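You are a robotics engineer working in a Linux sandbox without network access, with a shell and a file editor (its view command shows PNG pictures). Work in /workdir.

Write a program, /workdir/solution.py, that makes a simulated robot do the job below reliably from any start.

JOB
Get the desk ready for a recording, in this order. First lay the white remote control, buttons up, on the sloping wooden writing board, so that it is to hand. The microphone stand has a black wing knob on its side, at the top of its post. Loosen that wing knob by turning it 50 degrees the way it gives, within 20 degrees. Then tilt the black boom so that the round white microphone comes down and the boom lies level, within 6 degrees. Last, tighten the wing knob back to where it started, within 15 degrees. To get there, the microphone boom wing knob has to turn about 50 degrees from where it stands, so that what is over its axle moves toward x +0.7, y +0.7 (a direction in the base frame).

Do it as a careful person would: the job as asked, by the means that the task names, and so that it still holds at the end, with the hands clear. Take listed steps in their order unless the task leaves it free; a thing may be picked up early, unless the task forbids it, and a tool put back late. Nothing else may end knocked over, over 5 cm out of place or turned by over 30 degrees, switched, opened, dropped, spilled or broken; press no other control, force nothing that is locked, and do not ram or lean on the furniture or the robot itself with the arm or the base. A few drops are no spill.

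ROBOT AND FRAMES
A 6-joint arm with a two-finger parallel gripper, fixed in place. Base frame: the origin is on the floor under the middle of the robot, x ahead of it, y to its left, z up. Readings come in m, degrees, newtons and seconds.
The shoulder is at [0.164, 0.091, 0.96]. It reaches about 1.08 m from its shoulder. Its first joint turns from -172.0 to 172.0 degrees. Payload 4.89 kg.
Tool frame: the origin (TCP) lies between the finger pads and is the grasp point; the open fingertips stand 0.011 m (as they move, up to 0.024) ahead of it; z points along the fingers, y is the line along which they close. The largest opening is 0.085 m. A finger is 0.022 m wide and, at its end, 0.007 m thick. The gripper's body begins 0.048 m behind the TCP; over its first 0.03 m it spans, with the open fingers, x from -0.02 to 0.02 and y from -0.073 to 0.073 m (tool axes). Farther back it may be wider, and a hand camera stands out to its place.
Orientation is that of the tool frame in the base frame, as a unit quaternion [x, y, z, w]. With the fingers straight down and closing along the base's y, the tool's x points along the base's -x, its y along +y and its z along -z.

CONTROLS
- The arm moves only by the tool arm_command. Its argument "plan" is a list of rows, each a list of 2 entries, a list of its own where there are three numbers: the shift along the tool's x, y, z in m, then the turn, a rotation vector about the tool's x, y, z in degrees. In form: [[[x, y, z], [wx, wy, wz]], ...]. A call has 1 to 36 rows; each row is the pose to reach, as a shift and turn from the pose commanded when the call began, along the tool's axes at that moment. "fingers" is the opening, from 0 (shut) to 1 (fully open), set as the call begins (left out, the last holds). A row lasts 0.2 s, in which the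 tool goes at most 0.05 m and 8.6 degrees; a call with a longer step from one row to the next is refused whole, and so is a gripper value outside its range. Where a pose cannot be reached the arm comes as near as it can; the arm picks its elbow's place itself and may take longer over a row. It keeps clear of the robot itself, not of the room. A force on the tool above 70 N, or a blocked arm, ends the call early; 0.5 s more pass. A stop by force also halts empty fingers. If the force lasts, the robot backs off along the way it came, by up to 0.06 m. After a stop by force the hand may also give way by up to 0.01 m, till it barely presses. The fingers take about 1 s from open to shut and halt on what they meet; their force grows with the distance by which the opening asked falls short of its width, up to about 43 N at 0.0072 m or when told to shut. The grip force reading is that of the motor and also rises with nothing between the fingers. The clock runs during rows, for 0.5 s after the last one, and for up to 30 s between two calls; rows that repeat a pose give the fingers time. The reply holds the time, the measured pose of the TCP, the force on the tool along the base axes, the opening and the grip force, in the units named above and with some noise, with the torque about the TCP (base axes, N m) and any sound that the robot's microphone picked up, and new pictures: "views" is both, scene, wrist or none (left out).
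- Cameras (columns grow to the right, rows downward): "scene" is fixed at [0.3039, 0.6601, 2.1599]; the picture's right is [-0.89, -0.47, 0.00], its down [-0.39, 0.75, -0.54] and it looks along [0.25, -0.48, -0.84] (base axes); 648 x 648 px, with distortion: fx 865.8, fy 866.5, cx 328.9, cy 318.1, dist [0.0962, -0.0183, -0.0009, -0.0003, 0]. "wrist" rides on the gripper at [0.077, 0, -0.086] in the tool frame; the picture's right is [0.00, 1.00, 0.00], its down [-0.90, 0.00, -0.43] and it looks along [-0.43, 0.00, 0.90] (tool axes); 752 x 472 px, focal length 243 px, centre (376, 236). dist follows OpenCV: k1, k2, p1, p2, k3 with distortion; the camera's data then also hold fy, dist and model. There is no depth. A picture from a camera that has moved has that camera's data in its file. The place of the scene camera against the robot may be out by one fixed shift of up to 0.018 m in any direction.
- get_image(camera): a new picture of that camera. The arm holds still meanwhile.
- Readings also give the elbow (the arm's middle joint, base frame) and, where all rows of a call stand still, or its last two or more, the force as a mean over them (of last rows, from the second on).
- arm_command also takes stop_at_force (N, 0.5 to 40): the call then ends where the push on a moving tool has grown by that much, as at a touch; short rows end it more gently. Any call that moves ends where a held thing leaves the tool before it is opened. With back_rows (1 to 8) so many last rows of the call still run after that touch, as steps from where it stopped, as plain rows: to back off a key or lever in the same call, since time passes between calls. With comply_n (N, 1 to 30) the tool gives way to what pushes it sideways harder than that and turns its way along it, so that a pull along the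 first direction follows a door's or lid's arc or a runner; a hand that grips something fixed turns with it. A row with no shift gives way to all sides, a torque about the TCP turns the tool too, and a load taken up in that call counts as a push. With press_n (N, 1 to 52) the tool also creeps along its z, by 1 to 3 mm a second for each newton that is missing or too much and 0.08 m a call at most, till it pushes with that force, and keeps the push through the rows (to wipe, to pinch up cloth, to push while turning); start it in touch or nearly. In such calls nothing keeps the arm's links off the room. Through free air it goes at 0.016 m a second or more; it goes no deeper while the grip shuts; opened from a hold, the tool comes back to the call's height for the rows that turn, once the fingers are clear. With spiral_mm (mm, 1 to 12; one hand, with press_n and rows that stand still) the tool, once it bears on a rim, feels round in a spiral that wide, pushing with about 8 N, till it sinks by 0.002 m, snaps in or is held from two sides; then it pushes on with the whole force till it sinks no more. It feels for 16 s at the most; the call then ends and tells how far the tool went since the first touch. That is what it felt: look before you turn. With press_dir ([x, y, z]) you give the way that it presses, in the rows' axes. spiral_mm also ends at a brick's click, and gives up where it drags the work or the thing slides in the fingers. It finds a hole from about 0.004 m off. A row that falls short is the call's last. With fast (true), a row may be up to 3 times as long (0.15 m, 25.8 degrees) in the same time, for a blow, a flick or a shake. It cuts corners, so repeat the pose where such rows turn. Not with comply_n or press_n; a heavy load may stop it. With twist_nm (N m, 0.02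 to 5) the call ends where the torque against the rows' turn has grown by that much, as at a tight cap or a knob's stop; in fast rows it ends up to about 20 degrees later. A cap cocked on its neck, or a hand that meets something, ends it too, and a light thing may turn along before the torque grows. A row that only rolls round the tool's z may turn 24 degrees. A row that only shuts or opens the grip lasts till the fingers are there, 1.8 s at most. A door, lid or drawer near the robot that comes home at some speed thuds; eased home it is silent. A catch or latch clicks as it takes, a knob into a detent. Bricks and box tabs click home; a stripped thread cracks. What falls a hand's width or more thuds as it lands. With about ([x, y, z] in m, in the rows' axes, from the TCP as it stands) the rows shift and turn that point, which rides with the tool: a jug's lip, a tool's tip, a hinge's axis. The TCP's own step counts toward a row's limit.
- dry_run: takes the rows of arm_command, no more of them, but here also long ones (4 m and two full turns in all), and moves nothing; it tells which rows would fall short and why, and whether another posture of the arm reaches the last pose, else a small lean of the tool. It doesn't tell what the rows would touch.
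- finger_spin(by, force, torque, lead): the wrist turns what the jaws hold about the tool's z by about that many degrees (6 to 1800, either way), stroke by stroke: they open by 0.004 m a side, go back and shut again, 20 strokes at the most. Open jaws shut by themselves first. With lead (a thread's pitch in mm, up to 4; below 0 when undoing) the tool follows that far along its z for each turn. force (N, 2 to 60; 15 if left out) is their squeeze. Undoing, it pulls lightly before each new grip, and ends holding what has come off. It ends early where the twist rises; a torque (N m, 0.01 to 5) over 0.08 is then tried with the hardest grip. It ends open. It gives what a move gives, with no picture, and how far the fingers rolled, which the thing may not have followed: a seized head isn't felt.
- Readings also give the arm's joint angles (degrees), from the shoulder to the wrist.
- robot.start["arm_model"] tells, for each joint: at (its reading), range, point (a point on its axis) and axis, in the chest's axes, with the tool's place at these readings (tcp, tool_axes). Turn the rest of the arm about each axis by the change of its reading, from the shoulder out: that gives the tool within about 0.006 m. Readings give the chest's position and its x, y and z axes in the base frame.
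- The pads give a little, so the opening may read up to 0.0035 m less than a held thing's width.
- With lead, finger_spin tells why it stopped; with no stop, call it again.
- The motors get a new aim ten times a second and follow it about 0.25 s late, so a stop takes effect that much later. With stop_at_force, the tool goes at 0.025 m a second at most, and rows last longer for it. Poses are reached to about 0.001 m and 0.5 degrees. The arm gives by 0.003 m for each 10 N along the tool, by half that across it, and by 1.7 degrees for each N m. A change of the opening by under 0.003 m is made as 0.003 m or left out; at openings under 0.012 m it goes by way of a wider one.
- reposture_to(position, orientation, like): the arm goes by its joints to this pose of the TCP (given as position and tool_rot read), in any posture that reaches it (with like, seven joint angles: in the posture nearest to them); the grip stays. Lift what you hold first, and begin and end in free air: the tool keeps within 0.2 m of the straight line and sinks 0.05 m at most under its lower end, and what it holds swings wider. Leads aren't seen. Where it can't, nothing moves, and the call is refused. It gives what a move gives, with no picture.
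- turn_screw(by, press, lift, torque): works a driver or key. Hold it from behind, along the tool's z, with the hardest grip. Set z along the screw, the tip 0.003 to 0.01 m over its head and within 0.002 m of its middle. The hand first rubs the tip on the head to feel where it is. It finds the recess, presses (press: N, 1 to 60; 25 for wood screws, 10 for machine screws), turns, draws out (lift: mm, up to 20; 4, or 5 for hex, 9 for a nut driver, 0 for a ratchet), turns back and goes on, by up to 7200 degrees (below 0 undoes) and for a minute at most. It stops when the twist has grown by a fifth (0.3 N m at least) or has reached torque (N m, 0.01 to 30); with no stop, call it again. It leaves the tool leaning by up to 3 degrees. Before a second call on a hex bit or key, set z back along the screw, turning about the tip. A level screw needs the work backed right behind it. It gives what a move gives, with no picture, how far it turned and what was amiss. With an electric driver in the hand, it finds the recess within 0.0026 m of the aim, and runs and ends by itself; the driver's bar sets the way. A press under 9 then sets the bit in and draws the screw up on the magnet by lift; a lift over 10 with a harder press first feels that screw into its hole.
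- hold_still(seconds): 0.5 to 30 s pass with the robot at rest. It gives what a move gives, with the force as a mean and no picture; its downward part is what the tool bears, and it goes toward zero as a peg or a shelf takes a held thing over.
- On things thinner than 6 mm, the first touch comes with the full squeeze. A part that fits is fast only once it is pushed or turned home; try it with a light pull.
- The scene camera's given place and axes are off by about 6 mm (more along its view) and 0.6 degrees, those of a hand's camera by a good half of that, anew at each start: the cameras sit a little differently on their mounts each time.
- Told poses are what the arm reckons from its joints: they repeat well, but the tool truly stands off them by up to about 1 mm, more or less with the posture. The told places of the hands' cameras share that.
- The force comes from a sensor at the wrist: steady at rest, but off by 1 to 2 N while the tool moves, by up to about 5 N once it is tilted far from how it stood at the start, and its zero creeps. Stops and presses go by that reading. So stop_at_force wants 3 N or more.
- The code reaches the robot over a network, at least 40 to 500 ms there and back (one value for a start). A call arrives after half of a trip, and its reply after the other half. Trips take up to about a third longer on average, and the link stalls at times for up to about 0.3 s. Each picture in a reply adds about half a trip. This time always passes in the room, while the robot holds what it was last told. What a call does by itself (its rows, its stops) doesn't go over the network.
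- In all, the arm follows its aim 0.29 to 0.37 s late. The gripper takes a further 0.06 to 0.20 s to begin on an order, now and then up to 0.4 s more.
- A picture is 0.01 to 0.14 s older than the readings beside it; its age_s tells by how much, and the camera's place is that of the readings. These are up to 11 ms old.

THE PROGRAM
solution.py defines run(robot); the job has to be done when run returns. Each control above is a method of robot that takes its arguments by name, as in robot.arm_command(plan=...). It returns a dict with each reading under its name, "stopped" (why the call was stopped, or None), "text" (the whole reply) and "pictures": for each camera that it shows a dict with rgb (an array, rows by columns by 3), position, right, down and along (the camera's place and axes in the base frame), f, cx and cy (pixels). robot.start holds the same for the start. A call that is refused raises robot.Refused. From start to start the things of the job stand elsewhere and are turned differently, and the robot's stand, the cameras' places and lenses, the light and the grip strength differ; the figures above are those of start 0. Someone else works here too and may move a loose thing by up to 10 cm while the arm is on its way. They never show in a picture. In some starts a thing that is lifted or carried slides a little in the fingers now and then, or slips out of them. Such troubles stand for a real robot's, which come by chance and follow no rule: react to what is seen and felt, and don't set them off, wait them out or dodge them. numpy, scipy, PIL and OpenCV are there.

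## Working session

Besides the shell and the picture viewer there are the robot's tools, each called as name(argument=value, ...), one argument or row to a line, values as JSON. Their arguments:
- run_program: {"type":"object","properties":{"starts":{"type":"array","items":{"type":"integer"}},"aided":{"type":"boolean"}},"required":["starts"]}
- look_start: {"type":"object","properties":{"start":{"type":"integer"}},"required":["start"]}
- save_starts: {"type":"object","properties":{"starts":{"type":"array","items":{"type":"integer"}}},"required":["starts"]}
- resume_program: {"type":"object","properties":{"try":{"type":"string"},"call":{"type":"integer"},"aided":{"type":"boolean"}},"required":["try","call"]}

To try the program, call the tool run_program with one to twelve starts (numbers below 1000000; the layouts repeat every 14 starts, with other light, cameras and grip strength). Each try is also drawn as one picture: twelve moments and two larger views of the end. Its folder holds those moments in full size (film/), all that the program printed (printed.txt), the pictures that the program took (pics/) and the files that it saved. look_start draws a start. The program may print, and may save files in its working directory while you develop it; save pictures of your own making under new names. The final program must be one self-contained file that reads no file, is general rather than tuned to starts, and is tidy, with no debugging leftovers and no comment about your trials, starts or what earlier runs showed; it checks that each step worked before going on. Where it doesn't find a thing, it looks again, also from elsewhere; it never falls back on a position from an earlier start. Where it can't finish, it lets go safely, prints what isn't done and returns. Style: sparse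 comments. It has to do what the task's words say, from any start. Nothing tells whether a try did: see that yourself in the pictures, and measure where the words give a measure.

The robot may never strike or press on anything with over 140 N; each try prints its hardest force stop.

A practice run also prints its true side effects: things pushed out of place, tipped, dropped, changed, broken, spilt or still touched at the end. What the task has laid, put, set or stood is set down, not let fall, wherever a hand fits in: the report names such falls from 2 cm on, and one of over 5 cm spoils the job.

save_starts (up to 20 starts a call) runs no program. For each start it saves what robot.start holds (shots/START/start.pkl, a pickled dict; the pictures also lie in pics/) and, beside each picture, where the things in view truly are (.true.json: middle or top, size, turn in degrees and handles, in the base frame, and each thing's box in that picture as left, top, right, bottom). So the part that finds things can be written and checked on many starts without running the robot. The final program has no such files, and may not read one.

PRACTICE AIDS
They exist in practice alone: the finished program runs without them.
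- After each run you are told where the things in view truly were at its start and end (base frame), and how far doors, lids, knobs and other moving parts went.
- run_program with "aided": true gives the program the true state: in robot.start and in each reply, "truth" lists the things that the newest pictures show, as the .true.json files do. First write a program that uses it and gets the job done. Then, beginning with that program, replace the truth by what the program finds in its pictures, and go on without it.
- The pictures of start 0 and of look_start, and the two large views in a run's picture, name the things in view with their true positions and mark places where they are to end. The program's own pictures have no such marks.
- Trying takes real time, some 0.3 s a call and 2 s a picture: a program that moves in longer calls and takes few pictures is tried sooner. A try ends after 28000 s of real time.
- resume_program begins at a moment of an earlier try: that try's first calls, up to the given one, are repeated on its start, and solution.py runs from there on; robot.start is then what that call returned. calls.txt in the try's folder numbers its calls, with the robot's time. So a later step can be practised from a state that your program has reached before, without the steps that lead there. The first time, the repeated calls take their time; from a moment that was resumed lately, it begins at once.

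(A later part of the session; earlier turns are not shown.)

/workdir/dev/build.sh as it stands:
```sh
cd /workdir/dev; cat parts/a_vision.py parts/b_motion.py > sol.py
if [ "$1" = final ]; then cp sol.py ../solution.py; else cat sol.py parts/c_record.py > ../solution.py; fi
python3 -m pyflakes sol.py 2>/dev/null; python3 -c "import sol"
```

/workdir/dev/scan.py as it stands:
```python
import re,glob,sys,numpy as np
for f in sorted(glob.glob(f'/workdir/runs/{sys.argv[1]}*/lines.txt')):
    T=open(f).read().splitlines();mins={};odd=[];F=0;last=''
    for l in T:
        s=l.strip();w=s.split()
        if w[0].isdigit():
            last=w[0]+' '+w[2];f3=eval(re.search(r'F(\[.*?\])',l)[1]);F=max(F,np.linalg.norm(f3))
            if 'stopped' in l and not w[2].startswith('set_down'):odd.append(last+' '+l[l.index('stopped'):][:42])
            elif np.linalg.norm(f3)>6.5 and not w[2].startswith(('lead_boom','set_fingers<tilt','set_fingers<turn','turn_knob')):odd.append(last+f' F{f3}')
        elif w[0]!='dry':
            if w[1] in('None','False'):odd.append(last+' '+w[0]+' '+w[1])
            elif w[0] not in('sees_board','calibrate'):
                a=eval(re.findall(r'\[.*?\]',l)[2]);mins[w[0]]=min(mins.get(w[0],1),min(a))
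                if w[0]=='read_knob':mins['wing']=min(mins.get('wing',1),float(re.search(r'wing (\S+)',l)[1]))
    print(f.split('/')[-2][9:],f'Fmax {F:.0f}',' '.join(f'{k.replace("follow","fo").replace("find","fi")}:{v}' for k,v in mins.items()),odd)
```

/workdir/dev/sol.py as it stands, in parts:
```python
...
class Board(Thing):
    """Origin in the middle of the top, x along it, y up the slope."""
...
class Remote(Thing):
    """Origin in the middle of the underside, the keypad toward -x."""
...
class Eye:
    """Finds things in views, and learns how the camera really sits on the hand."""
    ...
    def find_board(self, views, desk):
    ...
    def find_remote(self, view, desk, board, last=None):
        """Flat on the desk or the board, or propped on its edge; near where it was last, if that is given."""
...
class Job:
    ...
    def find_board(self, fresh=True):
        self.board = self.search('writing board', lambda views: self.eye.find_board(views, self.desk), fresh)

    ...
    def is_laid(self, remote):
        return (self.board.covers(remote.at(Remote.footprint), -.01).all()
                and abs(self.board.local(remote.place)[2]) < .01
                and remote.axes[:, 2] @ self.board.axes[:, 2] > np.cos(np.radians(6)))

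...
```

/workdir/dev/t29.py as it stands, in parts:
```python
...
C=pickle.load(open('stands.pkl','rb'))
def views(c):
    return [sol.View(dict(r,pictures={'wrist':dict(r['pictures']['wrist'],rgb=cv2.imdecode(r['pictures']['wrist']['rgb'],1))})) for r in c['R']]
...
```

```bash
cd /workdir/dev && python3 scan.py 025 | cut -c1-330; grep -h "find_stand\|find_board" ../runs/025_start411008/lines.txt
```

```text
13 Fmax 18 fi_stand:0.79 fi_board:0.56 fi_remote:0.84 fo_remote:0.66 fo_stand:0.42 read_knob:0.58 wing:0.88 ['1 survey<_bad_survey calibrate False', '2 survey<_bad_survey calibrate False', '3 survey<_bad_survey calibrate False', '4 survey<_bad_survey calibrate False', '12 hop<carry stopped in row 4: the held thing left the ']
291208 Fmax 18 fi_stand:0.77 fi_board:0.26 fi_remote:0.83 fo_remote:0.56 fo_stand:0.45 read_knob:0.44 wing:0.79 ['3 search<survey find_board None', '4 search<find_board find_board None', '5 search<find_board find_board None', '6 search<find_board find_board None']
4 Fmax 17 fi_stand:0.9 fi_board:0.52 fi_remote:0.88 fo_remote:0.65 fo_stand:0.44 read_knob:0.54 wing:0.88 ['2 search<survey find_board None', '3 search<find_board find_board None', '4 search<find_board find_board None']
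411008 Fmax 16 fi_stand:0.71 fi_board:0.63 fi_remote:0.87 fo_remote:0.59 fo_stand:0.41 read_knob:0.47 wing:0.86 []
    find_stand [0.655, 0.3006, 0.9822] [45.5, 24.9, 0.0] [0.92, 0.71]
    find_board [1.0895, -0.3711, 0.7368] [314.7, 0.0, 10.2] [0.63, 0.67]
    find_board [1.0791, -0.3615, 0.7484] [314.7, 0.2, 10.5] [0.94, 0.85]
63 t186 search<find_board p[0.6005, -0.1702, 1.281] F[-0.4, 0.6, -0.1] w0.0853 0.1 PIC  
64 t189 search<find_board p[0.5307, 0.0805, 1.2796] F[-0.3, 0.0, 0.0] w0.0853 0.0 PIC  
    find_board [1.0769, -0.3653, 0.7477] [314.7, 0.4, 10.1] [0.99, 0.73]
```

```bash
cd /workdir/dev && sh build.sh && cat > t30.py <<'E'
import sol,pickle,numpy as np,cv2,sys,time
from t29 import C,views
def find(c,seed,n):
    E=sol.Eye();E.mount_error=c['cal'].copy();V=views(c);shift=np.zeros(3);desk=.7068
    if seed:
        rng=np.random.default_rng(seed*1000+n);shift=rng.uniform(-.012,.012,3)*[1,1,0];desk+=rng.normal(0,.002)
        E.mount_error+=rng.normal(0,1,6)*([.0003]*3+[.1]*3)
        for v in V:v.origin=v.origin+shift
    b=E.find_board(V,desk)
    if b is None:return None,None,None
    r=E.find_remote(V[-1],desk,b)
    laid=None if r is None else bool(sol.Job.is_laid(type('J',(),{'board':b}),r))
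    return sol.Board([*b.place-shift,*b.pose[3:]]),None if r is None else sol.Remote([*r.place-shift,*r.pose[3:]]),laid
def one(n):
    c=C[n];b0,r0,l0=find(c,0,n);out=[]
    for seed in (0,1,2,3):
        b,r,l=find(c,seed,n) if seed else (b0,r0,l0)
        if b is None:out.append((c['run'],seed,'no board'));continue
        if b0 is not None and (np.linalg.norm(b.place-b0.place)>.012 or b.axes[:,1]@b0.axes[:,1]<.997):out.append((c['run'],seed,'board off',((b.place-b0.place)*1e3).round().tolist(),round(b.pose[3]-b0.pose[3])))
        if r is None:out.append((c['run'],seed,'no remote'));continue
        if r0 is not None and (np.linalg.norm(r.place-r0.place)>.015 or r.axes[:,0]@r0.axes[:,0]<.98):out.append((c['run'],seed,'remote off',((r.place-r0.place)*1e3).round().tolist()))
        if l!=c['run'].endswith('e'):out.append((c['run'],seed,'laid',l))
    return out
if __name__=='__main__':
    from multiprocessing import Pool
    with Pool(2) as P:R=sum(P.map(one,range(len(C)),2),[])
    print(len(C)*4,'cases',len(R),'odd')
    for r in R[:40]:print(r)
E
time timeout 570 python3 t30.py
```

```text
real	9m30.017s
user	0m0.425s
sys	0m0.087s
```

```bash
cd /workdir/dev && pkill -f t30.py; OMP_NUM_THREADS=1 OPENBLAS_NUM_THREADS=1 nohup python3 t30.py > t30.out 2>&1 &
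sleep 1; python3 -c "
import random
random.seed(5);u=[]
for r in [0,1,2,3,4,5,6,7,8,9,10,11,12,13]*4:u.append(random.randrange(38000,70000)*14+r)
for i in range(0,56,12):print(u[i:i+12])"
```

```text
[817754, 649181, 872286, 696475, 896788, 848741, 964354, 918043, 871424, 831119, 955118, 775163]
[545312, 917517, 745598, 887965, 964756, 646243, 829714, 555791, 945286, 603953, 583934, 702557]
[747190, 930409, 645118, 706677, 781438, 578775, 795286, 646383, 538010, 867431, 631420, 719243]
[660220, 615533, 952374, 929947, 883286, 710667, 605206, 881525, 897682, 565001, 595662, 815477]
[815254, 736071, 590122, 592671, 532822, 978065, 931768, 534449]
```

run_program(
  starts=[817754,649181,872286,696475,896788,848741,964354,918043,871424,831119,955118,775163],
)

```text
start 817754: the program ran to its end; ended at 200 s after 74 calls; force stops 0; side effects: none; picture: runs/026_start817754/film.png
truly, at the start (base frame, m): white remote control middle [0.801, -0.051, 0.715], turned 72.0 degrees; wooden writing slope middle [1.016, -0.336, 0.742], turned -55.0 degrees; microphone boom wing knob middle [0.635, 0.25, 0.979], turned to 0.0 degrees (shut 0.0, open 90.0); microphone boom middle [0.674, 0.236, 1.013], turned to 25.0 degrees (shut 0.0, open 35.0); microphone boom swivel middle [0.656, 0.229, 0.977], turned to -0.0 degrees (shut 0.0, open 60.0)
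truly, at the end (base frame, m): white remote control middle [0.974, -0.371, 0.748], turned 35.0 degrees; wooden writing slope middle [1.016, -0.336, 0.742], turned -55.0 degrees; microphone boom wing knob middle [0.635, 0.25, 0.979], turned to 1.9 degrees (shut 0.0, open 90.0); microphone boom middle [0.683, 0.245, 1.003], turned to 0.6 degrees (shut 0.0, open 35.0); microphone boom swivel middle [0.656, 0.23, 0.977], turned to -0.6 degrees (shut 0.0, open 60.0)
truly, parts that move: microphone boom wing knob turns from 0 (shut) to 90 (open) degrees: 0 at the start, 0 to 49.7 on the way, 1.9 at the end; microphone boom turns from 0 (shut) to 35 (open) degrees: 25 at the start, 0.6 to 25 on the way, 0.6 at the end; microphone boom swivel turns from 0 (shut) to 60 (open) degrees: -0 at the start, -0.6 to 0.1 on the way, -0.6 at the end; pop filter turns from 0 (shut) to 45 (open) degrees: 0 at the start, 0 to 0 on the way, 0 at the end; microphone turns from 0 (shut) to 30 (open) degrees: -0 at the start, -0.3 to -0 on the way, -0.3 at the end; white remote's mode button slides from 0 (shut) to 1 (open) mm: -0 at the start, -0 to -0 on the way, -0 at the end; white remote's warmer button slides from 0 (shut) to 1 (open) mm: -0 at the start, -0 to -0 on the way, -0 at the end; white remote's cooler button slides from 0 (shut) to 1 (open) mm: -0 at the start, -0 to -0 on the way, -0 at the end
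The remote lies on the board, the boom is level and the knob is tight.

start 649181: the program ran to its end; ended at 198 s after 70 calls; force stops 0; side effects: none; picture: runs/026_start649181/film.png
truly, at the start (base frame, m): white remote control middle [0.801, 0.02, 0.715], turned 72.0 degrees; wooden writing slope middle [0.982, -0.278, 0.741], turned -41.0 degrees; microphone boom wing knob middle [0.635, 0.32, 0.979], turned to 0.0 degrees (shut 0.0, open 90.0); microphone boom middle [0.674, 0.306, 1.013], turned to 25.0 degrees (shut 0.0, open 35.0)
truly, at the end (base frame, m): white remote control middle [0.946, -0.318, 0.746], turned 49.0 degrees; wooden writing slope middle [0.982, -0.278, 0.741], turned -41.0 degrees; microphone boom wing knob middle [0.635, 0.32, 0.979], turned to 0.0 degrees (shut 0.0, open 90.0); microphone boom middle [0.683, 0.315, 1.003], turned to 0.4 degrees (shut 0.0, open 35.0)
truly, parts that move: microphone boom wing knob turns from 0 (shut) to 90 (open) degrees: 0 at the start, 0 to 49.8 on the way, 0 at the end; microphone boom turns from 0 (shut) to 35 (open) degrees: 25 at the start, 0.4 to 25 on the way, 0.4 at the end; microphone boom swivel turns from 0 (shut) to 60 (open) degrees: -0 at the start, -0.2 to -0 on the way, -0.1 at the end; white remote's mode button slides from 0 (shut) to 1 (open) mm: -0 at the start, -0 to -0 on the way, -0 at the end; white remote's cooler button slides from 0 (shut) to 1 (open) mm: -0 at the start, -0 to -0 on the way, -0 at the end; white remote's warmer button slides from 0 (shut) to 1 (open) mm: -0 at the start, -0 to -0 on the way, -0 at the end; white remote's on button slides from 0 (shut) to 1 (open) mm: -0 at the start, -0 to -0 on the way, -0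 at the end; blue key fob's button slides from 0 (shut) to 4 (open) mm: -0 at the start, -0 to -0 on the way, -0 at the end
The remote lies on the board, the boom is level and the knob is tight.

start 872286: the program ran to its end; ended at 224 s after 76 calls; force stops 0; side effects: none; picture: runs/026_start872286/film.png
truly, at the start (base frame, m): white remote control middle [0.73, -0.051, 0.715], turned 72.0 degrees; wooden writing slope middle [0.963, -0.377, 0.741], turned -50.0 degrees; microphone boom wing knob middle [0.565, 0.25, 0.979], turned to 0.0 degrees (shut 0.0, open 90.0); microphone boom middle [0.603, 0.236, 1.013], turned to 25.0 degrees (shut 0.0, open 35.0)
truly, at the end (base frame, m): white remote control middle [0.924, -0.411, 0.746], turned 41.0 degrees; wooden writing slope middle [0.963, -0.377, 0.741], turned -50.0 degrees; microphone boom wing knob middle [0.565, 0.25, 0.979], turned to 1.9 degrees (shut 0.0, open 90.0); microphone boom middle [0.612, 0.245, 1.003], turned to 0.0 degrees (shut 0.0, open 35.0); microphone boom swivel middle [0.585, 0.229, 0.977], turned to -0.3 degrees (shut 0.0, open 60.0)
truly, parts that move: microphone boom wing knob turns from 0 (shut) to 90 (open) degrees: 0 at the start, 0 to 49.8 on the way, 1.9 at the end; microphone boom turns from 0 (shut) to 35 (open) degrees: 25 at the start, 0 to 25 on the way, 0 at the end; microphone boom swivel turns from 0 (shut) to 60 (open) degrees: -0 at the start, -0.3 to -0 on the way, -0.3 at the end; pop filter turns from 0 (shut) to 45 (open) degrees: 0 at the start, 0 to 0 on the way, -0 at the end; microphone turns from 0 (shut) to 30 (open) degrees: -0 at the start, -0.4 to -0 on the way, -0.4 at the end; white remote's mode button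 slides from 0 (shut) to 1 (open) mm: -0 at the start, -0 to -0 on the way, -0 at the end; white remote's cooler button slides from 0 (shut) to 1 (open) mm: -0 at the start, -0 to -0 on the way, -0 at the end; white remote's warmer button slides from 0 (shut) to 1 (open) mm: -0 at the start, -0 to -0 on the way, -0 at the end
The remote lies on the board, the boom is level and the knob is tight.

start 696475: the program ran to its end; ended at 199 s after 67 calls; force stops 0; side effects: none; picture: runs/026_start696475/film.png
truly, at the start (base frame, m): white remote control middle [0.765, -0.016, 0.715], turned 72.0 degrees; wooden writing slope middle [1.039, -0.402, 0.742], turned -65.0 degrees; microphone boom wing knob middle [0.6, 0.285, 0.979], turned to 0.0 degrees (shut 0.0, open 90.0); microphone boom middle [0.639, 0.271, 1.013], turned to 25.0 degrees (shut 0.0, open 35.0)
truly, at the end (base frame, m): white remote control middle [0.98, -0.401, 0.747], turned 26.0 degrees; wooden writing slope middle [1.039, -0.402, 0.742], turned -65.0 degrees; microphone boom wing knob middle [0.6, 0.285, 0.979], turned to 1.8 degrees (shut 0.0, open 90.0); microphone boom middle [0.648, 0.28, 1.003], turned to -0.0 degrees (shut 0.0, open 35.0); microphone boom swivel middle [0.62, 0.265, 0.977], turned to 0.2 degrees (shut 0.0, open 60.0)
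truly, parts that move: microphone boom wing knob turns from 0 (shut) to 90 (open) degrees: 0 at the start, 0 to 50.4 on the way, 1.8 at the end; microphone boom turns from 0 (shut) to 35 (open) degrees: 25 at the start, 0 to 25 on the way, -0 at the end; microphone boom swivel turns from 0 (shut) to 60 (open) degrees: -0 at the start, -0.1 to 0.2 on the way, 0.2 at the end; pop filter turns from 0 (shut) to 45 (open) degrees: 0 at the start, 0 to 0 on the way, -0 at the end; microphone turns from 0 (shut) to 30 (open) degrees: -0 at the start, -0.4 to -0 on the way, -0.4 at the end; white remote's mode button slides from 0 (shut) to 1 (open) mm: -0 at the start, -0 to -0 on the way, -0 at the end; white remote's warmer button slides from 0 (shut) to 1 (open) mm: -0 at the start, -0 to -0 on the way, -0 at the end; white remote's cooler button slides from 0 (shut) to 1 (open) mm: -0 at the start, -0 to -0 on the way, -0 at the end
The remote lies on the board, the boom is level and the knob is tight.

start 896788: the program ran to its end; ended at 178 s after 65 calls; force stops 0; side effects: none; picture: runs/026_start896788/film.png
truly, at the start (base frame, m): white remote control middle [0.765, 0.055, 0.715], turned 72.0 degrees; wooden writing slope middle [1.0, -0.22, 0.742], turned -50.0 degrees; microphone boom wing knob middle [0.6, 0.356, 0.979], turned to 0.0 degrees (shut 0.0, open 90.0); microphone boom middle [0.639, 0.342, 1.013], turned to 25.0 degrees (shut 0.0, open 35.0); microphone boom swivel middle [0.62, 0.335, 0.977], turned to -0.0 degrees (shut 0.0, open 60.0)
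truly, at the end (base frame, m): white remote control middle [0.961, -0.255, 0.748], turned 40.0 degrees; wooden writing slope middle [1.0, -0.22, 0.742], turned -50.0 degrees; microphone boom wing knob middle [0.6, 0.356, 0.979], turned to 0.5 degrees (shut 0.0, open 90.0); microphone boom middle [0.648, 0.35, 1.003], turned to 1.0 degrees (shut 0.0, open 35.0); microphone boom swivel middle [0.62, 0.335, 0.977], turned to -0.2 degrees (shut 0.0, open 60.0)
truly, parts that move: microphone boom wing knob turns from 0 (shut) to 90 (open) degrees: 0 at the start, 0 to 49.7 on the way, 0.5 at the end; microphone boom turns from 0 (shut) to 35 (open) degrees: 25 at the start, 1 to 25 on the way, 1 at the end; microphone boom swivel turns from 0 (shut) to 60 (open) degrees: -0 at the start, -0.2 to -0 on the way, -0.2 at the end; white remote's mode button slides from 0 (shut) to 1 (open) mm: -0 at the start, -0 to -0 on the way, -0 at the end; white remote's cooler button slides from 0 (shut) to 1 (open) mm: -0 at the start, -0 to -0 on the way, -0 at the end; white remote's warmer button slides from 0 (shut) to 1 (open) mm: -0 at the start, -0 to -0 on the way, -0 at the end; white remote's on button slides from 0 (shut) to 1 (open) mm: -0 at the start, -0 to -0 on the way, -0 at the end; blue key fob's button slides from 0 (shut) to 4 (open) mm: -0 at the start, -0 to -0 on the way, -0 at the end
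The remote lies on the board, the boom is level and the knob is tight.

start 848741: the program ran to its end; ended at 190 s after 67 calls; force stops 0; side effects: none; picture: runs/026_start848741/film.png
truly, at the start (base frame, m): white remote control middle [0.73, 0.02, 0.715], turned 72.0 degrees; wooden writing slope middle [0.956, -0.322, 0.741], turned -35.0 degrees; microphone boom wing knob middle [0.564, 0.32, 0.979], turned to 0.0 degrees (shut 0.0, open 90.0); microphone boom middle [0.603, 0.307, 1.013], turned to 25.0 degrees (shut 0.0, open 35.0); microphone boom swivel middle [0.585, 0.3, 0.977], turned to -0.0 degrees (shut 0.0, open 60.0)
truly, at the end (base frame, m): white remote control middle [0.923, -0.365, 0.746], turned 56.0 degrees; wooden writing slope middle [0.956, -0.322, 0.741], turned -35.0 degrees; microphone boom wing knob middle [0.565, 0.32, 0.979], turned to 0.0 degrees (shut 0.0, open 90.0); microphone boom middle [0.612, 0.315, 1.003], turned to 0.3 degrees (shut 0.0, open 35.0); microphone boom swivel middle [0.585, 0.3, 0.977], turned to -0.2 degrees (shut 0.0, open 60.0)
truly, parts that move: microphone boom wing knob turns from 0 (shut) to 90 (open) degrees: 0 at the start, 0 to 49.2 on the way, 0 at the end; microphone boom turns from 0 (shut) to 35 (open) degrees: 25 at the start, 0.3 to 25 on the way, 0.3 at the end; microphone boom swivel turns from 0 (shut) to 60 (open) degrees: -0 at the start, -0.2 to -0 on the way, -0.2 at the end; pop filter turns from 0 (shut) to 45 (open) degrees: 0 at the start, 0 to 0 on the way, 0 at the end; microphone turns from 0 (shut) to 30 (open) degrees: -0 at the start, -0.3 to -0 on the way, -0.3 at the end; white remote's mode button slides from 0 (shut) to 1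 (open) mm: -0 at the start, -0 to -0 on the way, -0 at the end; white remote's cooler button slides from 0 (shut) to 1 (open) mm: -0 at the start, -0 to -0 on the way, -0 at the end; white remote's warmer button slides from 0 (shut) to 1 (open) mm: -0 at the start, -0 to -0 on the way, -0 at the end
The remote lies on the board, the boom is level and the knob is tight.

start 964354: the program ran to its end; ended at 186 s after 65 calls; force stops 0; side effects: none; picture: runs/026_start964354/film.png
truly, at the start (base frame, m): white remote control middle [0.765, 0.055, 0.715], turned 72.0 degrees; wooden writing slope middle [0.941, -0.23, 0.741], turned -51.0 degrees; microphone boom wing knob middle [0.6, 0.356, 0.979], turned to 0.0 degrees (shut 0.0, open 90.0); microphone boom middle [0.639, 0.342, 1.013], turned to 25.0 degrees (shut 0.0, open 35.0); microphone boom swivel middle [0.62, 0.335, 0.977], turned to -0.0 degrees (shut 0.0, open 60.0); microphone lead loop middle [0.715, 0.477, 1.074]; microphone middle [0.774, 0.464, 1.117], turned to -0.0 degrees (shut 0.0, open 30.0); microphone back plug middle [0.734, 0.502, 1.103], turned -45.0 degrees
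truly, at the end (base frame, m): white remote control middle [0.9, -0.265, 0.746], turned 40.0 degrees; wooden writing slope middle [0.941, -0.23, 0.741], turned -51.0 degrees; microphone boom wing knob middle [0.6, 0.356, 0.979], turned to 1.0 degrees (shut 0.0, open 90.0); microphone boom middle [0.647, 0.35, 1.003], turned to 1.2 degrees (shut 0.0, open 35.0); microphone boom swivel middle [0.62, 0.335, 0.977], turned to -0.4 degrees (shut 0.0, open 60.0)
truly, parts that move: microphone boom wing knob turns from 0 (shut) to 90 (open) degrees: 0 at the start, 0 to 49.4 on the way, 1 at the end; microphone boom turns from 0 (shut) to 35 (open) degrees: 25 at the start, 1.2 to 25 on the way, 1.2 at the end; microphone boom swivel turns from 0 (shut) to 60 (open) degrees: -0 at the start, -0.4 to -0 on the way, -0.4 at the end; microphone turns from 0 (shut) to 30 (open) degrees: -0 at the start, -0.3 to -0 on the way, -0.3 at the end; white remote's mode button slides from 0 (shut) to 1 (open) mm: -0 at the start, -0 to -0 on the way, -0 at the end; white remote's cooler button slides from 0 (shut) to 1 (open) mm: -0 at the start, -0 to -0 on the way, -0 at the end; white remote's warmer button slides from 0 (shut) to 1 (open) mm: -0 at the start, -0 to -0 on the way, -0 at the end; white remote's on button slides from 0 (shut) to 1 (open) mm: -0 at the start, -0 to -0 on the way, -0 at the end
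The remote lies on the board, the boom is level and the knob is tight.

start 918043: the program ran to its end; ended at 178 s after 66 calls; force stops 0; side effects: none; picture: runs/026_start918043/film.png
truly, at the start (base frame, m): white remote control middle [0.695, -0.016, 0.715], turned 72.0 degrees; wooden writing slope middle [0.908, -0.354, 0.741], turned -38.0 degrees; microphone boom wing knob middle [0.529, 0.285, 0.979], turned to 0.0 degrees (shut 0.0, open 90.0); microphone boom middle [0.568, 0.271, 1.013], turned to 25.0 degrees (shut 0.0, open 35.0); microphone boom swivel middle [0.55, 0.265, 0.977], turned to -0.0 degrees (shut 0.0, open 60.0); microphone lead loop middle [0.644, 0.406, 1.074]; pop filter middle [0.741, 0.345, 1.127], turned to 0.0 degrees (shut 0.0, open 45.0); microphone middle [0.703, 0.393, 1.117], turned to -0.0 degrees (shut 0.0, open 30.0); microphone back plug middle [0.664, 0.431, 1.103], turned -45.0 degrees
truly, at the end (base frame, m): white remote control middle [0.878, -0.392, 0.747], turned 52.0 degrees; wooden writing slope middle [0.908, -0.354, 0.741], turned -38.0 degrees; microphone boom wing knob middle [0.529, 0.285, 0.979], turned to 1.1 degrees (shut 0.0, open 90.0); microphone boom middle [0.577, 0.28, 1.003], turned to 1.2 degrees (shut 0.0, open 35.0); microphone boom swivel middle [0.55, 0.265, 0.977], turned to -0.0 degrees (shut 0.0, open 60.0)
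truly, parts that move: microphone boom wing knob turns from 0 (shut) to 90 (open) degrees: 0 at the start, 0 to 49.7 on the way, 1.1 at the end; microphone boom turns from 0 (shut) to 35 (open) degrees: 25 at the start, 1.2 to 25 on the way, 1.2 at the end; microphone boom swivel turns from 0 (shut) to 60 (open) degrees: -0 at the start, -0 to 0.1 on the way, -0 at the end; pop filter turns from 0 (shut) to 45 (open) degrees: 0 at the start, 0 to 0 on the way, -0 at the end; microphone turns from 0 (shut) to 30 (open) degrees: -0 at the start, -0.3 to -0 on the way, -0.3 at the end; white remote's mode button slides from 0 (shut) to 1 (open) mm: -0 at the start, -0 to -0 on the way, -0 at the end; white remote's cooler button slides from 0 (shut) to 1 (open) mm: -0 at the start, -0 to -0 on the way, -0 at the end; white remote's warmer button slides from 0 (shut) to 1 (open) mm: -0 at the start, -0 to -0 on the way, -0 at the end
The remote lies on the board, the boom is level and the knob is tight.

start 871424: the program ran to its end; ended at 182 s after 69 calls; force stops 0; side effects: none; picture: runs/026_start871424/film.png
truly, at the start (base frame, m): white remote control middle [0.765, -0.016, 0.715], turned 72.0 degrees; wooden writing slope middle [1.011, -0.366, 0.741], turned -46.0 degrees; microphone boom wing knob middle [0.6, 0.285, 0.979], turned to 0.0 degrees (shut 0.0, open 90.0); microphone boom middle [0.639, 0.271, 1.013], turned to 25.0 degrees (shut 0.0, open 35.0); microphone boom swivel middle [0.62, 0.265, 0.977], turned to -0.0 degrees (shut 0.0, open 60.0)
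truly, at the end (base frame, m): white remote control middle [0.977, -0.405, 0.746], turned 44.0 degrees; wooden writing slope middle [1.011, -0.366, 0.741], turned -46.0 degrees; microphone boom wing knob middle [0.6, 0.285, 0.979], turned to 0.0 degrees (shut 0.0, open 90.0); microphone boom middle [0.647, 0.28, 1.003], turned to 0.9 degrees (shut 0.0, open 35.0); microphone boom swivel middle [0.62, 0.265, 0.977], turned to -0.5 degrees (shut 0.0, open 60.0)
truly, parts that move: microphone boom wing knob turns from 0 (shut) to 90 (open) degrees: 0 at the start, 0 to 48.6 on the way, 0 at the end; microphone boom turns from 0 (shut) to 35 (open) degrees: 25 at the start, 0.9 to 25 on the way, 0.9 at the end; microphone boom swivel turns from 0 (shut) to 60 (open) degrees: -0 at the start, -0.5 to -0 on the way, -0.5 at the end; pop filter turns from 0 (shut) to 45 (open) degrees: 0 at the start, 0 to 0 on the way, 0 at the end; microphone turns from 0 (shut) to 30 (open) degrees: -0 at the start, -0.3 to -0 on the way, -0.3 at the end; white remote's mode button slides from 0 (shut) to 1 (open) mm: -0 at the start, -0 to -0 on the way, -0 at the end; white remote's cooler button slides from 0 (shut) to 1 (open) mm: -0 at the start, -0 to -0 on the way, -0 at the end; white remote's warmer button slides from 0 (shut) to 1 (open) mm: -0 at the start, -0 to -0 on the way, -0 at the end
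The remote lies on the board, the boom is level and the knob is tight.

start 831119: the program ran to its end; ended at 191 s after 66 calls; force stops 0; side effects: none; picture: runs/026_start831119/film.png
truly, at the start (base frame, m): white remote control middle [0.765, -0.016, 0.715], turned 72.0 degrees; wooden writing slope middle [0.966, -0.326, 0.741], turned -51.0 degrees; microphone boom wing knob middle [0.6, 0.285, 0.979], turned to 0.0 degrees (shut 0.0, open 90.0); microphone boom middle [0.639, 0.271, 1.013], turned to 25.0 degrees (shut 0.0, open 35.0)
truly, at the end (base frame, m): white remote control middle [0.924, -0.357, 0.746], turned 39.0 degrees; wooden writing slope middle [0.966, -0.326, 0.741], turned -51.0 degrees; microphone boom wing knob middle [0.6, 0.285, 0.979], turned to 0.3 degrees (shut 0.0, open 90.0); microphone boom middle [0.648, 0.28, 1.003], turned to 0.3 degrees (shut 0.0, open 35.0); microphone boom swivel middle [0.62, 0.265, 0.977], turned to -0.6 degrees (shut 0.0, open 60.0)
truly, parts that move: microphone boom wing knob turns from 0 (shut) to 90 (open) degrees: 0 at the start, 0 to 49.6 on the way, 0.3 at the end; microphone boom turns from 0 (shut) to 35 (open) degrees: 25 at the start, 0.3 to 25 on the way, 0.3 at the end; microphone boom swivel turns from 0 (shut) to 60 (open) degrees: -0 at the start, -0.7 to -0 on the way, -0.6 at the end; pop filter turns from 0 (shut) to 45 (open) degrees: 0 at the start, 0 to 0 on the way, 0 at the end; microphone turns from 0 (shut) to 30 (open) degrees: -0 at the start, -0.3 to -0 on the way, -0.3 at the end; white remote's mode button slides from 0 (shut) to 1 (open) mm: -0 at the start, -0 to -0 on the way, -0 at the end; white remote's cooler button slides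 from 0 (shut) to 1 (open) mm: -0 at the start, -0 to -0 on the way, -0 at the end; white remote's warmer button slides from 0 (shut) to 1 (open) mm: -0 at the start, -0 to -0 on the way, -0 at the end
The remote lies on the board, the boom is level and the knob is tight.

start 955118: the program ran to its end; ended at 188 s after 70 calls; force stops 0; side effects: none; picture: runs/026_start955118/film.png
truly, at the start (base frame, m): white remote control middle [0.801, 0.02, 0.715], turned 72.0 degrees; wooden writing slope middle [1.075, -0.366, 0.741], turned -45.0 degrees; microphone boom wing knob middle [0.635, 0.32, 0.979], turned to 0.0 degrees (shut 0.0, open 90.0); microphone boom middle [0.674, 0.307, 1.013], turned to 25.0 degrees (shut 0.0, open 35.0); microphone boom swivel middle [0.656, 0.3, 0.977], turned to -0.0 degrees (shut 0.0, open 60.0); microphone lead loop middle [0.75, 0.442, 1.074]; microphone back plug middle [0.77, 0.467, 1.103], turned -45.0 degrees
truly, at the end (base frame, m): white remote control middle [0.977, -0.368, 0.743], turned 45.0 degrees; wooden writing slope middle [1.075, -0.366, 0.741], turned -45.0 degrees; microphone boom wing knob middle [0.635, 0.321, 0.979], turned to 0.7 degrees (shut 0.0, open 90.0); microphone boom middle [0.683, 0.315, 1.003], turned to 0.6 degrees (shut 0.0, open 35.0); microphone boom swivel middle [0.655, 0.3, 0.977], turned to -0.4 degrees (shut 0.0, open 60.0)
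truly, parts that move: microphone boom wing knob turns from 0 (shut) to 90 (open) degrees: 0 at the start, 0 to 49.3 on the way, 0.7 at the end; microphone boom turns from 0 (shut) to 35 (open) degrees: 25 at the start, 0.6 to 25 on the way, 0.6 at the end; microphone boom swivel turns from 0 (shut) to 60 (open) degrees: -0 at the start, -0.4 to -0 on the way, -0.4 at the end; white remote's mode button slides from 0 (shut) to 1 (open) mm: -0 at the start, -0 to -0 on the way, -0 at the end; white remote's warmer button slides from 0 (shut) to 1 (open) mm: -0 at the start, -0 to -0 on the way, -0 at the end; white remote's cooler button slides from 0 (shut) to 1 (open) mm: -0 at the start, -0 to -0 on the way, -0 at the end; white remote's on button slides from 0 (shut) to 1 (open) mm: -0 at the start, -0 to -0 on the way, -0 at the end; blue key fob's button slides from 0 (shut) to 4 (open) mm: -0 at the start, -0 to -0 on the way, -0 at the end
The remote lies on the board, the boom is level and the knob is tight.

start 775163: the program ran to its end; ended at 169 s after 67 calls; force stops 0; side effects: none; picture: runs/026_start775163/film.png
truly, at the start (base frame, m): white remote control middle [0.801, -0.051, 0.715], turned 72.0 degrees; wooden writing slope middle [1.03, -0.351, 0.742], turned -37.0 degrees; microphone boom wing knob middle [0.635, 0.25, 0.979], turned to 0.0 degrees (shut 0.0, open 90.0); microphone boom middle [0.674, 0.236, 1.013], turned to 25.0 degrees (shut 0.0, open 35.0)
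truly, at the end (base frame, m): white remote control middle [0.973, -0.382, 0.746], turned 54.0 degrees; wooden writing slope middle [1.03, -0.351, 0.742], turned -37.0 degrees; microphone boom wing knob middle [0.635, 0.25, 0.979], turned to 4.2 degrees (shut 0.0, open 90.0); microphone boom middle [0.683, 0.245, 1.003], turned to 0.9 degrees (shut 0.0, open 35.0); microphone boom swivel middle [0.656, 0.229, 0.977], turned to -0.2 degrees (shut 0.0, open 60.0)
truly, parts that move: microphone boom wing knob turns from 0 (shut) to 90 (open) degrees: 0 at the start, 0 to 51.3 on the way, 4.2 at the end; microphone boom turns from 0 (shut) to 35 (open) degrees: 25 at the start, 0.9 to 25 on the way, 0.9 at the end; microphone boom swivel turns from 0 (shut) to 60 (open) degrees: -0 at the start, -0.2 to -0 on the way, -0.2 at the end; pop filter turns from 0 (shut) to 45 (open) degrees: 0 at the start, 0 to 0 on the way, -0 at the end; microphone turns from 0 (shut) to 30 (open) degrees: -0 at the start, -0.3 to -0 on the way, -0.3 at the end; white remote's mode button slides from 0 (shut) to 1 (open) mm: -0 at the start, -0 to -0 on the way, -0 at the end; white remote's cooler button slides from 0 (shut) to 1 (open) mm: -0 at the start, -0 to -0 on the way, -0 at the end; white remote's warmer button slides from 0 (shut) to 1 (open) mm: -0 at the start, -0 to -0 on the way, -0 at the end
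The remote lies on the board, the boom is level and the knob is tight.
```

```bash
cd /workdir/dev && python3 scan.py 026 | cut -c1-300; cat t30.out
```

```text
649181 Fmax 18 fi_stand:0.74 fi_board:0.79 fi_remote:0.87 fo_remote:0.68 fo_stand:0.52 read_knob:0.54 wing:0.88 ['64 search<find_board find_board None', '65 search<find_board find_remote None']
696475 Fmax 18 fi_stand:0.85 fi_board:0.74 fi_remote:0.7 fo_remote:0.65 fo_stand:0.31 read_knob:0.49 wing:0.91 []
775163 Fmax 15 fi_stand:0.95 fi_board:0.69 fi_remote:0.88 fo_remote:0.69 fo_stand:0.46 read_knob:0.52 wing:0.88 []
817754 Fmax 19 fi_stand:0.97 fi_board:0.85 fi_remote:0.83 fo_remote:0.59 fo_stand:0.51 read_knob:0.54 wing:0.82 ['8 hop<carry stopped in row 5: the held thing left the ']
831119 Fmax 19 fi_stand:0.85 fi_board:0.91 fi_remote:0.85 fo_remote:0.68 fo_stand:0.49 read_knob:0.56 wing:0.89 []
848741 Fmax 18 fi_stand:0.79 fi_board:0.72 fi_remote:0.88 fo_remote:0.57 fo_stand:0.51 read_knob:0.53 wing:0.94 []
871424 Fmax 18 fi_stand:0.76 fi_board:0.87 fi_remote:0.84 fo_remote:0.64 fo_stand:0.47 read_knob:0.47 wing:0.86 ['17 look_back<lay_remote sees_board False']
872286 Fmax 21 fi_stand:0.77 fi_board:0.9 fi_remote:0.88 fo_remote:0.68 fo_stand:0.54 read_knob:0.57 wing:0.87 ['0 survey calibrate False', '9 hop<carry stopped in row 2: the held thing left the ']
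896788 Fmax 17 fi_stand:0.87 fi_board:0.68 fi_remote:0.76 fo_remote:0.59 fo_stand:0.3 read_knob:0.57 wing:0.93 []
918043 Fmax 18 fi_stand:0.69 fi_board:0.78 fi_remote:0.88 fo_remote:0.61 fo_stand:0.5 read_knob:0.5 wing:0.88 []
955118 Fmax 18 fi_stand:0.69 fi_board:0.73 fi_remote:0.86 fo_remote:0.65 fo_stand:0.47 read_knob:0.51 wing:0.85 []
964354 Fmax 17 fi_stand:0.84 fi_board:0.9 fi_remote:0.86 fo_remote:0.65 fo_stand:0.5 read_knob:0.5 wing:0.9 []
```

```bash
cd /workdir/dev && for i in $(seq 56); do pgrep -f t30.py >/dev/null || break; sleep 10; done; cat t30.out; tail -12 ../runs/026_start649181/lines.txt | cut -c1-120; grep -B1 "find_remote.*\[0.7" ../runs/026_start696475/lines.txt ../runs/026_start896788/lines.txt | cut -c9-170
```

```text
61 t177 measure_stand<inspect p[0.6338, 0.3197, 1.1387] F[-0.8, 0.0, 0.2] w0.0852 0.0 PIC  
    follow_stand [0.6559, 0.2991, 0.9789] [44.7, 0.2, 0.7] [0.83, 0.54, 0.59, 0.97]
    read_knob [0.6559, 0.2991, 0.9789] [44.7, 0.2, 0.2] [0.83, 0.54, 0.59, 0.97] wing 0.94 cal [-1.1, -0.7, 2.7, -0.2, 0
62 t180 rise<search p[0.6352, 0.3199, 1.2802] F[0.0, -0.5, 0.2] w0.0852 0.0   
63 t184 search<find_board p[0.5973, -0.1697, 1.2809] F[-1.8, 0.8, 0.8] w0.0852 0.1 PIC  
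64 t187 search<find_board p[0.5307, 0.0799, 1.2808] F[-0.8, 0.6, 0.1] w0.0852 0.1 PIC  
    find_board None
65 t191 search<find_board p[0.4199, 0.1596, 1.2797] F[-0.5, 0.5, 0.4] w0.0852 0.0 PIC  
    find_board [0.9787, -0.2782, 0.748] [318.3, -0.1, 10.2] [0.79, 0.83]
    find_remote None
66 t198 search<find_board_and_remote p[0.6004, -0.1699, 1.2801] F[-1.6, 0.7, 0.2] w0.0852 0.1 PIC  
    find_remote [0.9448, -0.3187, 0.7386] [-41.0, 0.4, 10.3] [0.95]
026_start696475/lines.txt-    find_board [1.0425, -0.3994, 0.7502] [295.2, -0.0, 10.5] [0.86, 0.74]
026_start696475/lines.txt:    find_remote [0.7689, -0.0131, 0.7087] [-17.7, 0.6, 0.0] [0.95]
026_start696475/lines.txt-4 t19 grip_remote<lay_remote p[0.764, -0.0106, 0.8229] F[-1.0, 0.1, -0.6] w0.0645 0.2 PIC  
026_start696475/lines.txt:    find_remote [0.7665, -0.0163, 0.7066] [-17.9, -0.2, -0.8] [0.92]
026_start696475/lines.txt-5 t24 grip_remote<lay_remote p[0.7596, -0.013, 0.7628] F[-0.5, -0.4, -0.4] w0.0645 0.0 PIC  
026_start696475/lines.txt:    find_remote [0.7664, -0.0163, 0.707] [-17.9, -0.6, -0.2] [0.89]

026_start696475/lines.txt-    sees_board True
026_start696475/lines.txt:    find_remote [0.9836, -0.4015, 0.7392] [-64.1, -1.1, 10.6] [0.7]

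026_start896788/lines.txt-    find_board [1.0015, -0.2229, 0.7481] [309.8, 0.3, 10.2] [0.98, 0.78]
026_start896788/lines.txt:    find_remote [0.7657, 0.0532, 0.7065] [-19.4, -0.2, 0.2] [0.89]
026_start896788/lines.txt-3 t16 grip_remote<lay_remote p[0.7573, 0.0575, 0.8185] F[-0.7, -0.7, 0.0] w0.0644 0.1 PIC  
026_start896788/lines.txt:    find_remote [0.7649, 0.0552, 0.7082] [-18.4, 0.3, -0.4] [0.89]

026_start896788/lines.txt-4 t22 grip_remote<lay_remote p[0.7576, 0.058, 0.7643] F[-0.6, -0.8, 0.1] w0.0644 0.1 PIC  
026_start896788/lines.txt:    find_remote [0.7653, 0.0551, 0.7068] [-18.2, -0.2, -0.1] [0.87]

026_start896788/lines.txt-    sees_board True
026_start896788/lines.txt:    find_remote [0.963, -0.2539, 0.7387] [-49.4, 0.9, 10.0] [0.76]
```

```bash
cd /workdir/dev && ps -eo pid,etime,time,pcpu,rss,cmd | grep t30 | grep -v grep | cut -c1-110; for i in $(seq 56); do pgrep -f "python3 t30.py" >/dev/null || break; sleep 10; done; cat t30.out
```

```text
(no output)
```

```bash
cd /workdir/dev && for i in $(seq 56); do kill -0 7088 2>/dev/null || break; sleep 10; done; cat t30.out
```

```text
548 cases 30 odd
('008_start107e', 0, 'no remote')
('008_start107e', 2, 'no remote')
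('009_start113', 1, 'no board')
('009_start113e', 2, 'no board')
('009_start113e', 3, 'no board')
('009_start120', 3, 'no board')
('015_start11e', 1, 'no remote')
('016_start13', 2, 'no board')
('020_start151208', 0, 'no board')
('020_start151208', 1, 'no board')
('020_start151208', 2, 'no board')
('020_start151208', 3, 'no board')
('021_start10', 0, 'no board')
('021_start10', 1, 'no board')
('021_start10', 3, 'no board')
('021_start13', 0, 'no board')
('021_start13', 1, 'no board')
('021_start13', 2, 'no board')
('021_start13', 3, 'no board')
('021_start13e', 0, 'no board')
('021_start13e', 1, 'no board')
('021_start13e', 2, 'no board')
('021_start13e', 3, 'no board')
('021_start2', 2, 'no board')
('021_start2e', 2, 'no board')
('021_start3e', 0, 'no remote')
('021_start3e', 1, 'no remote')
('021_start3e', 2, 'no remote')
('021_start3e', 3, 'no remote')
('021_start6', 3, 'no board')
```

```bash
cd /workdir/dev && cp -r parts parts_v27 && sh build.sh final && awk 'length>115' ../solution.py; grep -n "open(\|pickle\|truth\|savez\|imwrite\|inject" ../solution.py; grep -n "#" ../solution.py; md5sum ../solution.py; wc -l ../solution.py
```

```text
17:KNOB_HEADING = 45  # where the top of the knob goes as it is loosened
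25:# Geometry
61:# Shapes
194:# Vision
215:        tint = np.clip((b - 238) / 14, 0, 1) * np.clip((g - r - 4) / 18, 0, 1)  # an overexposed keypad
485:# Motion
549:# The job
566:    # Looking
609:    # The remote
775:    # The stand
888:        # From above, only a shift across the fingers shows well, not the rod's height.
3ee2b8c38dd97145cbba6fdec4c087ce  ../solution.py
944 ../solution.py
```

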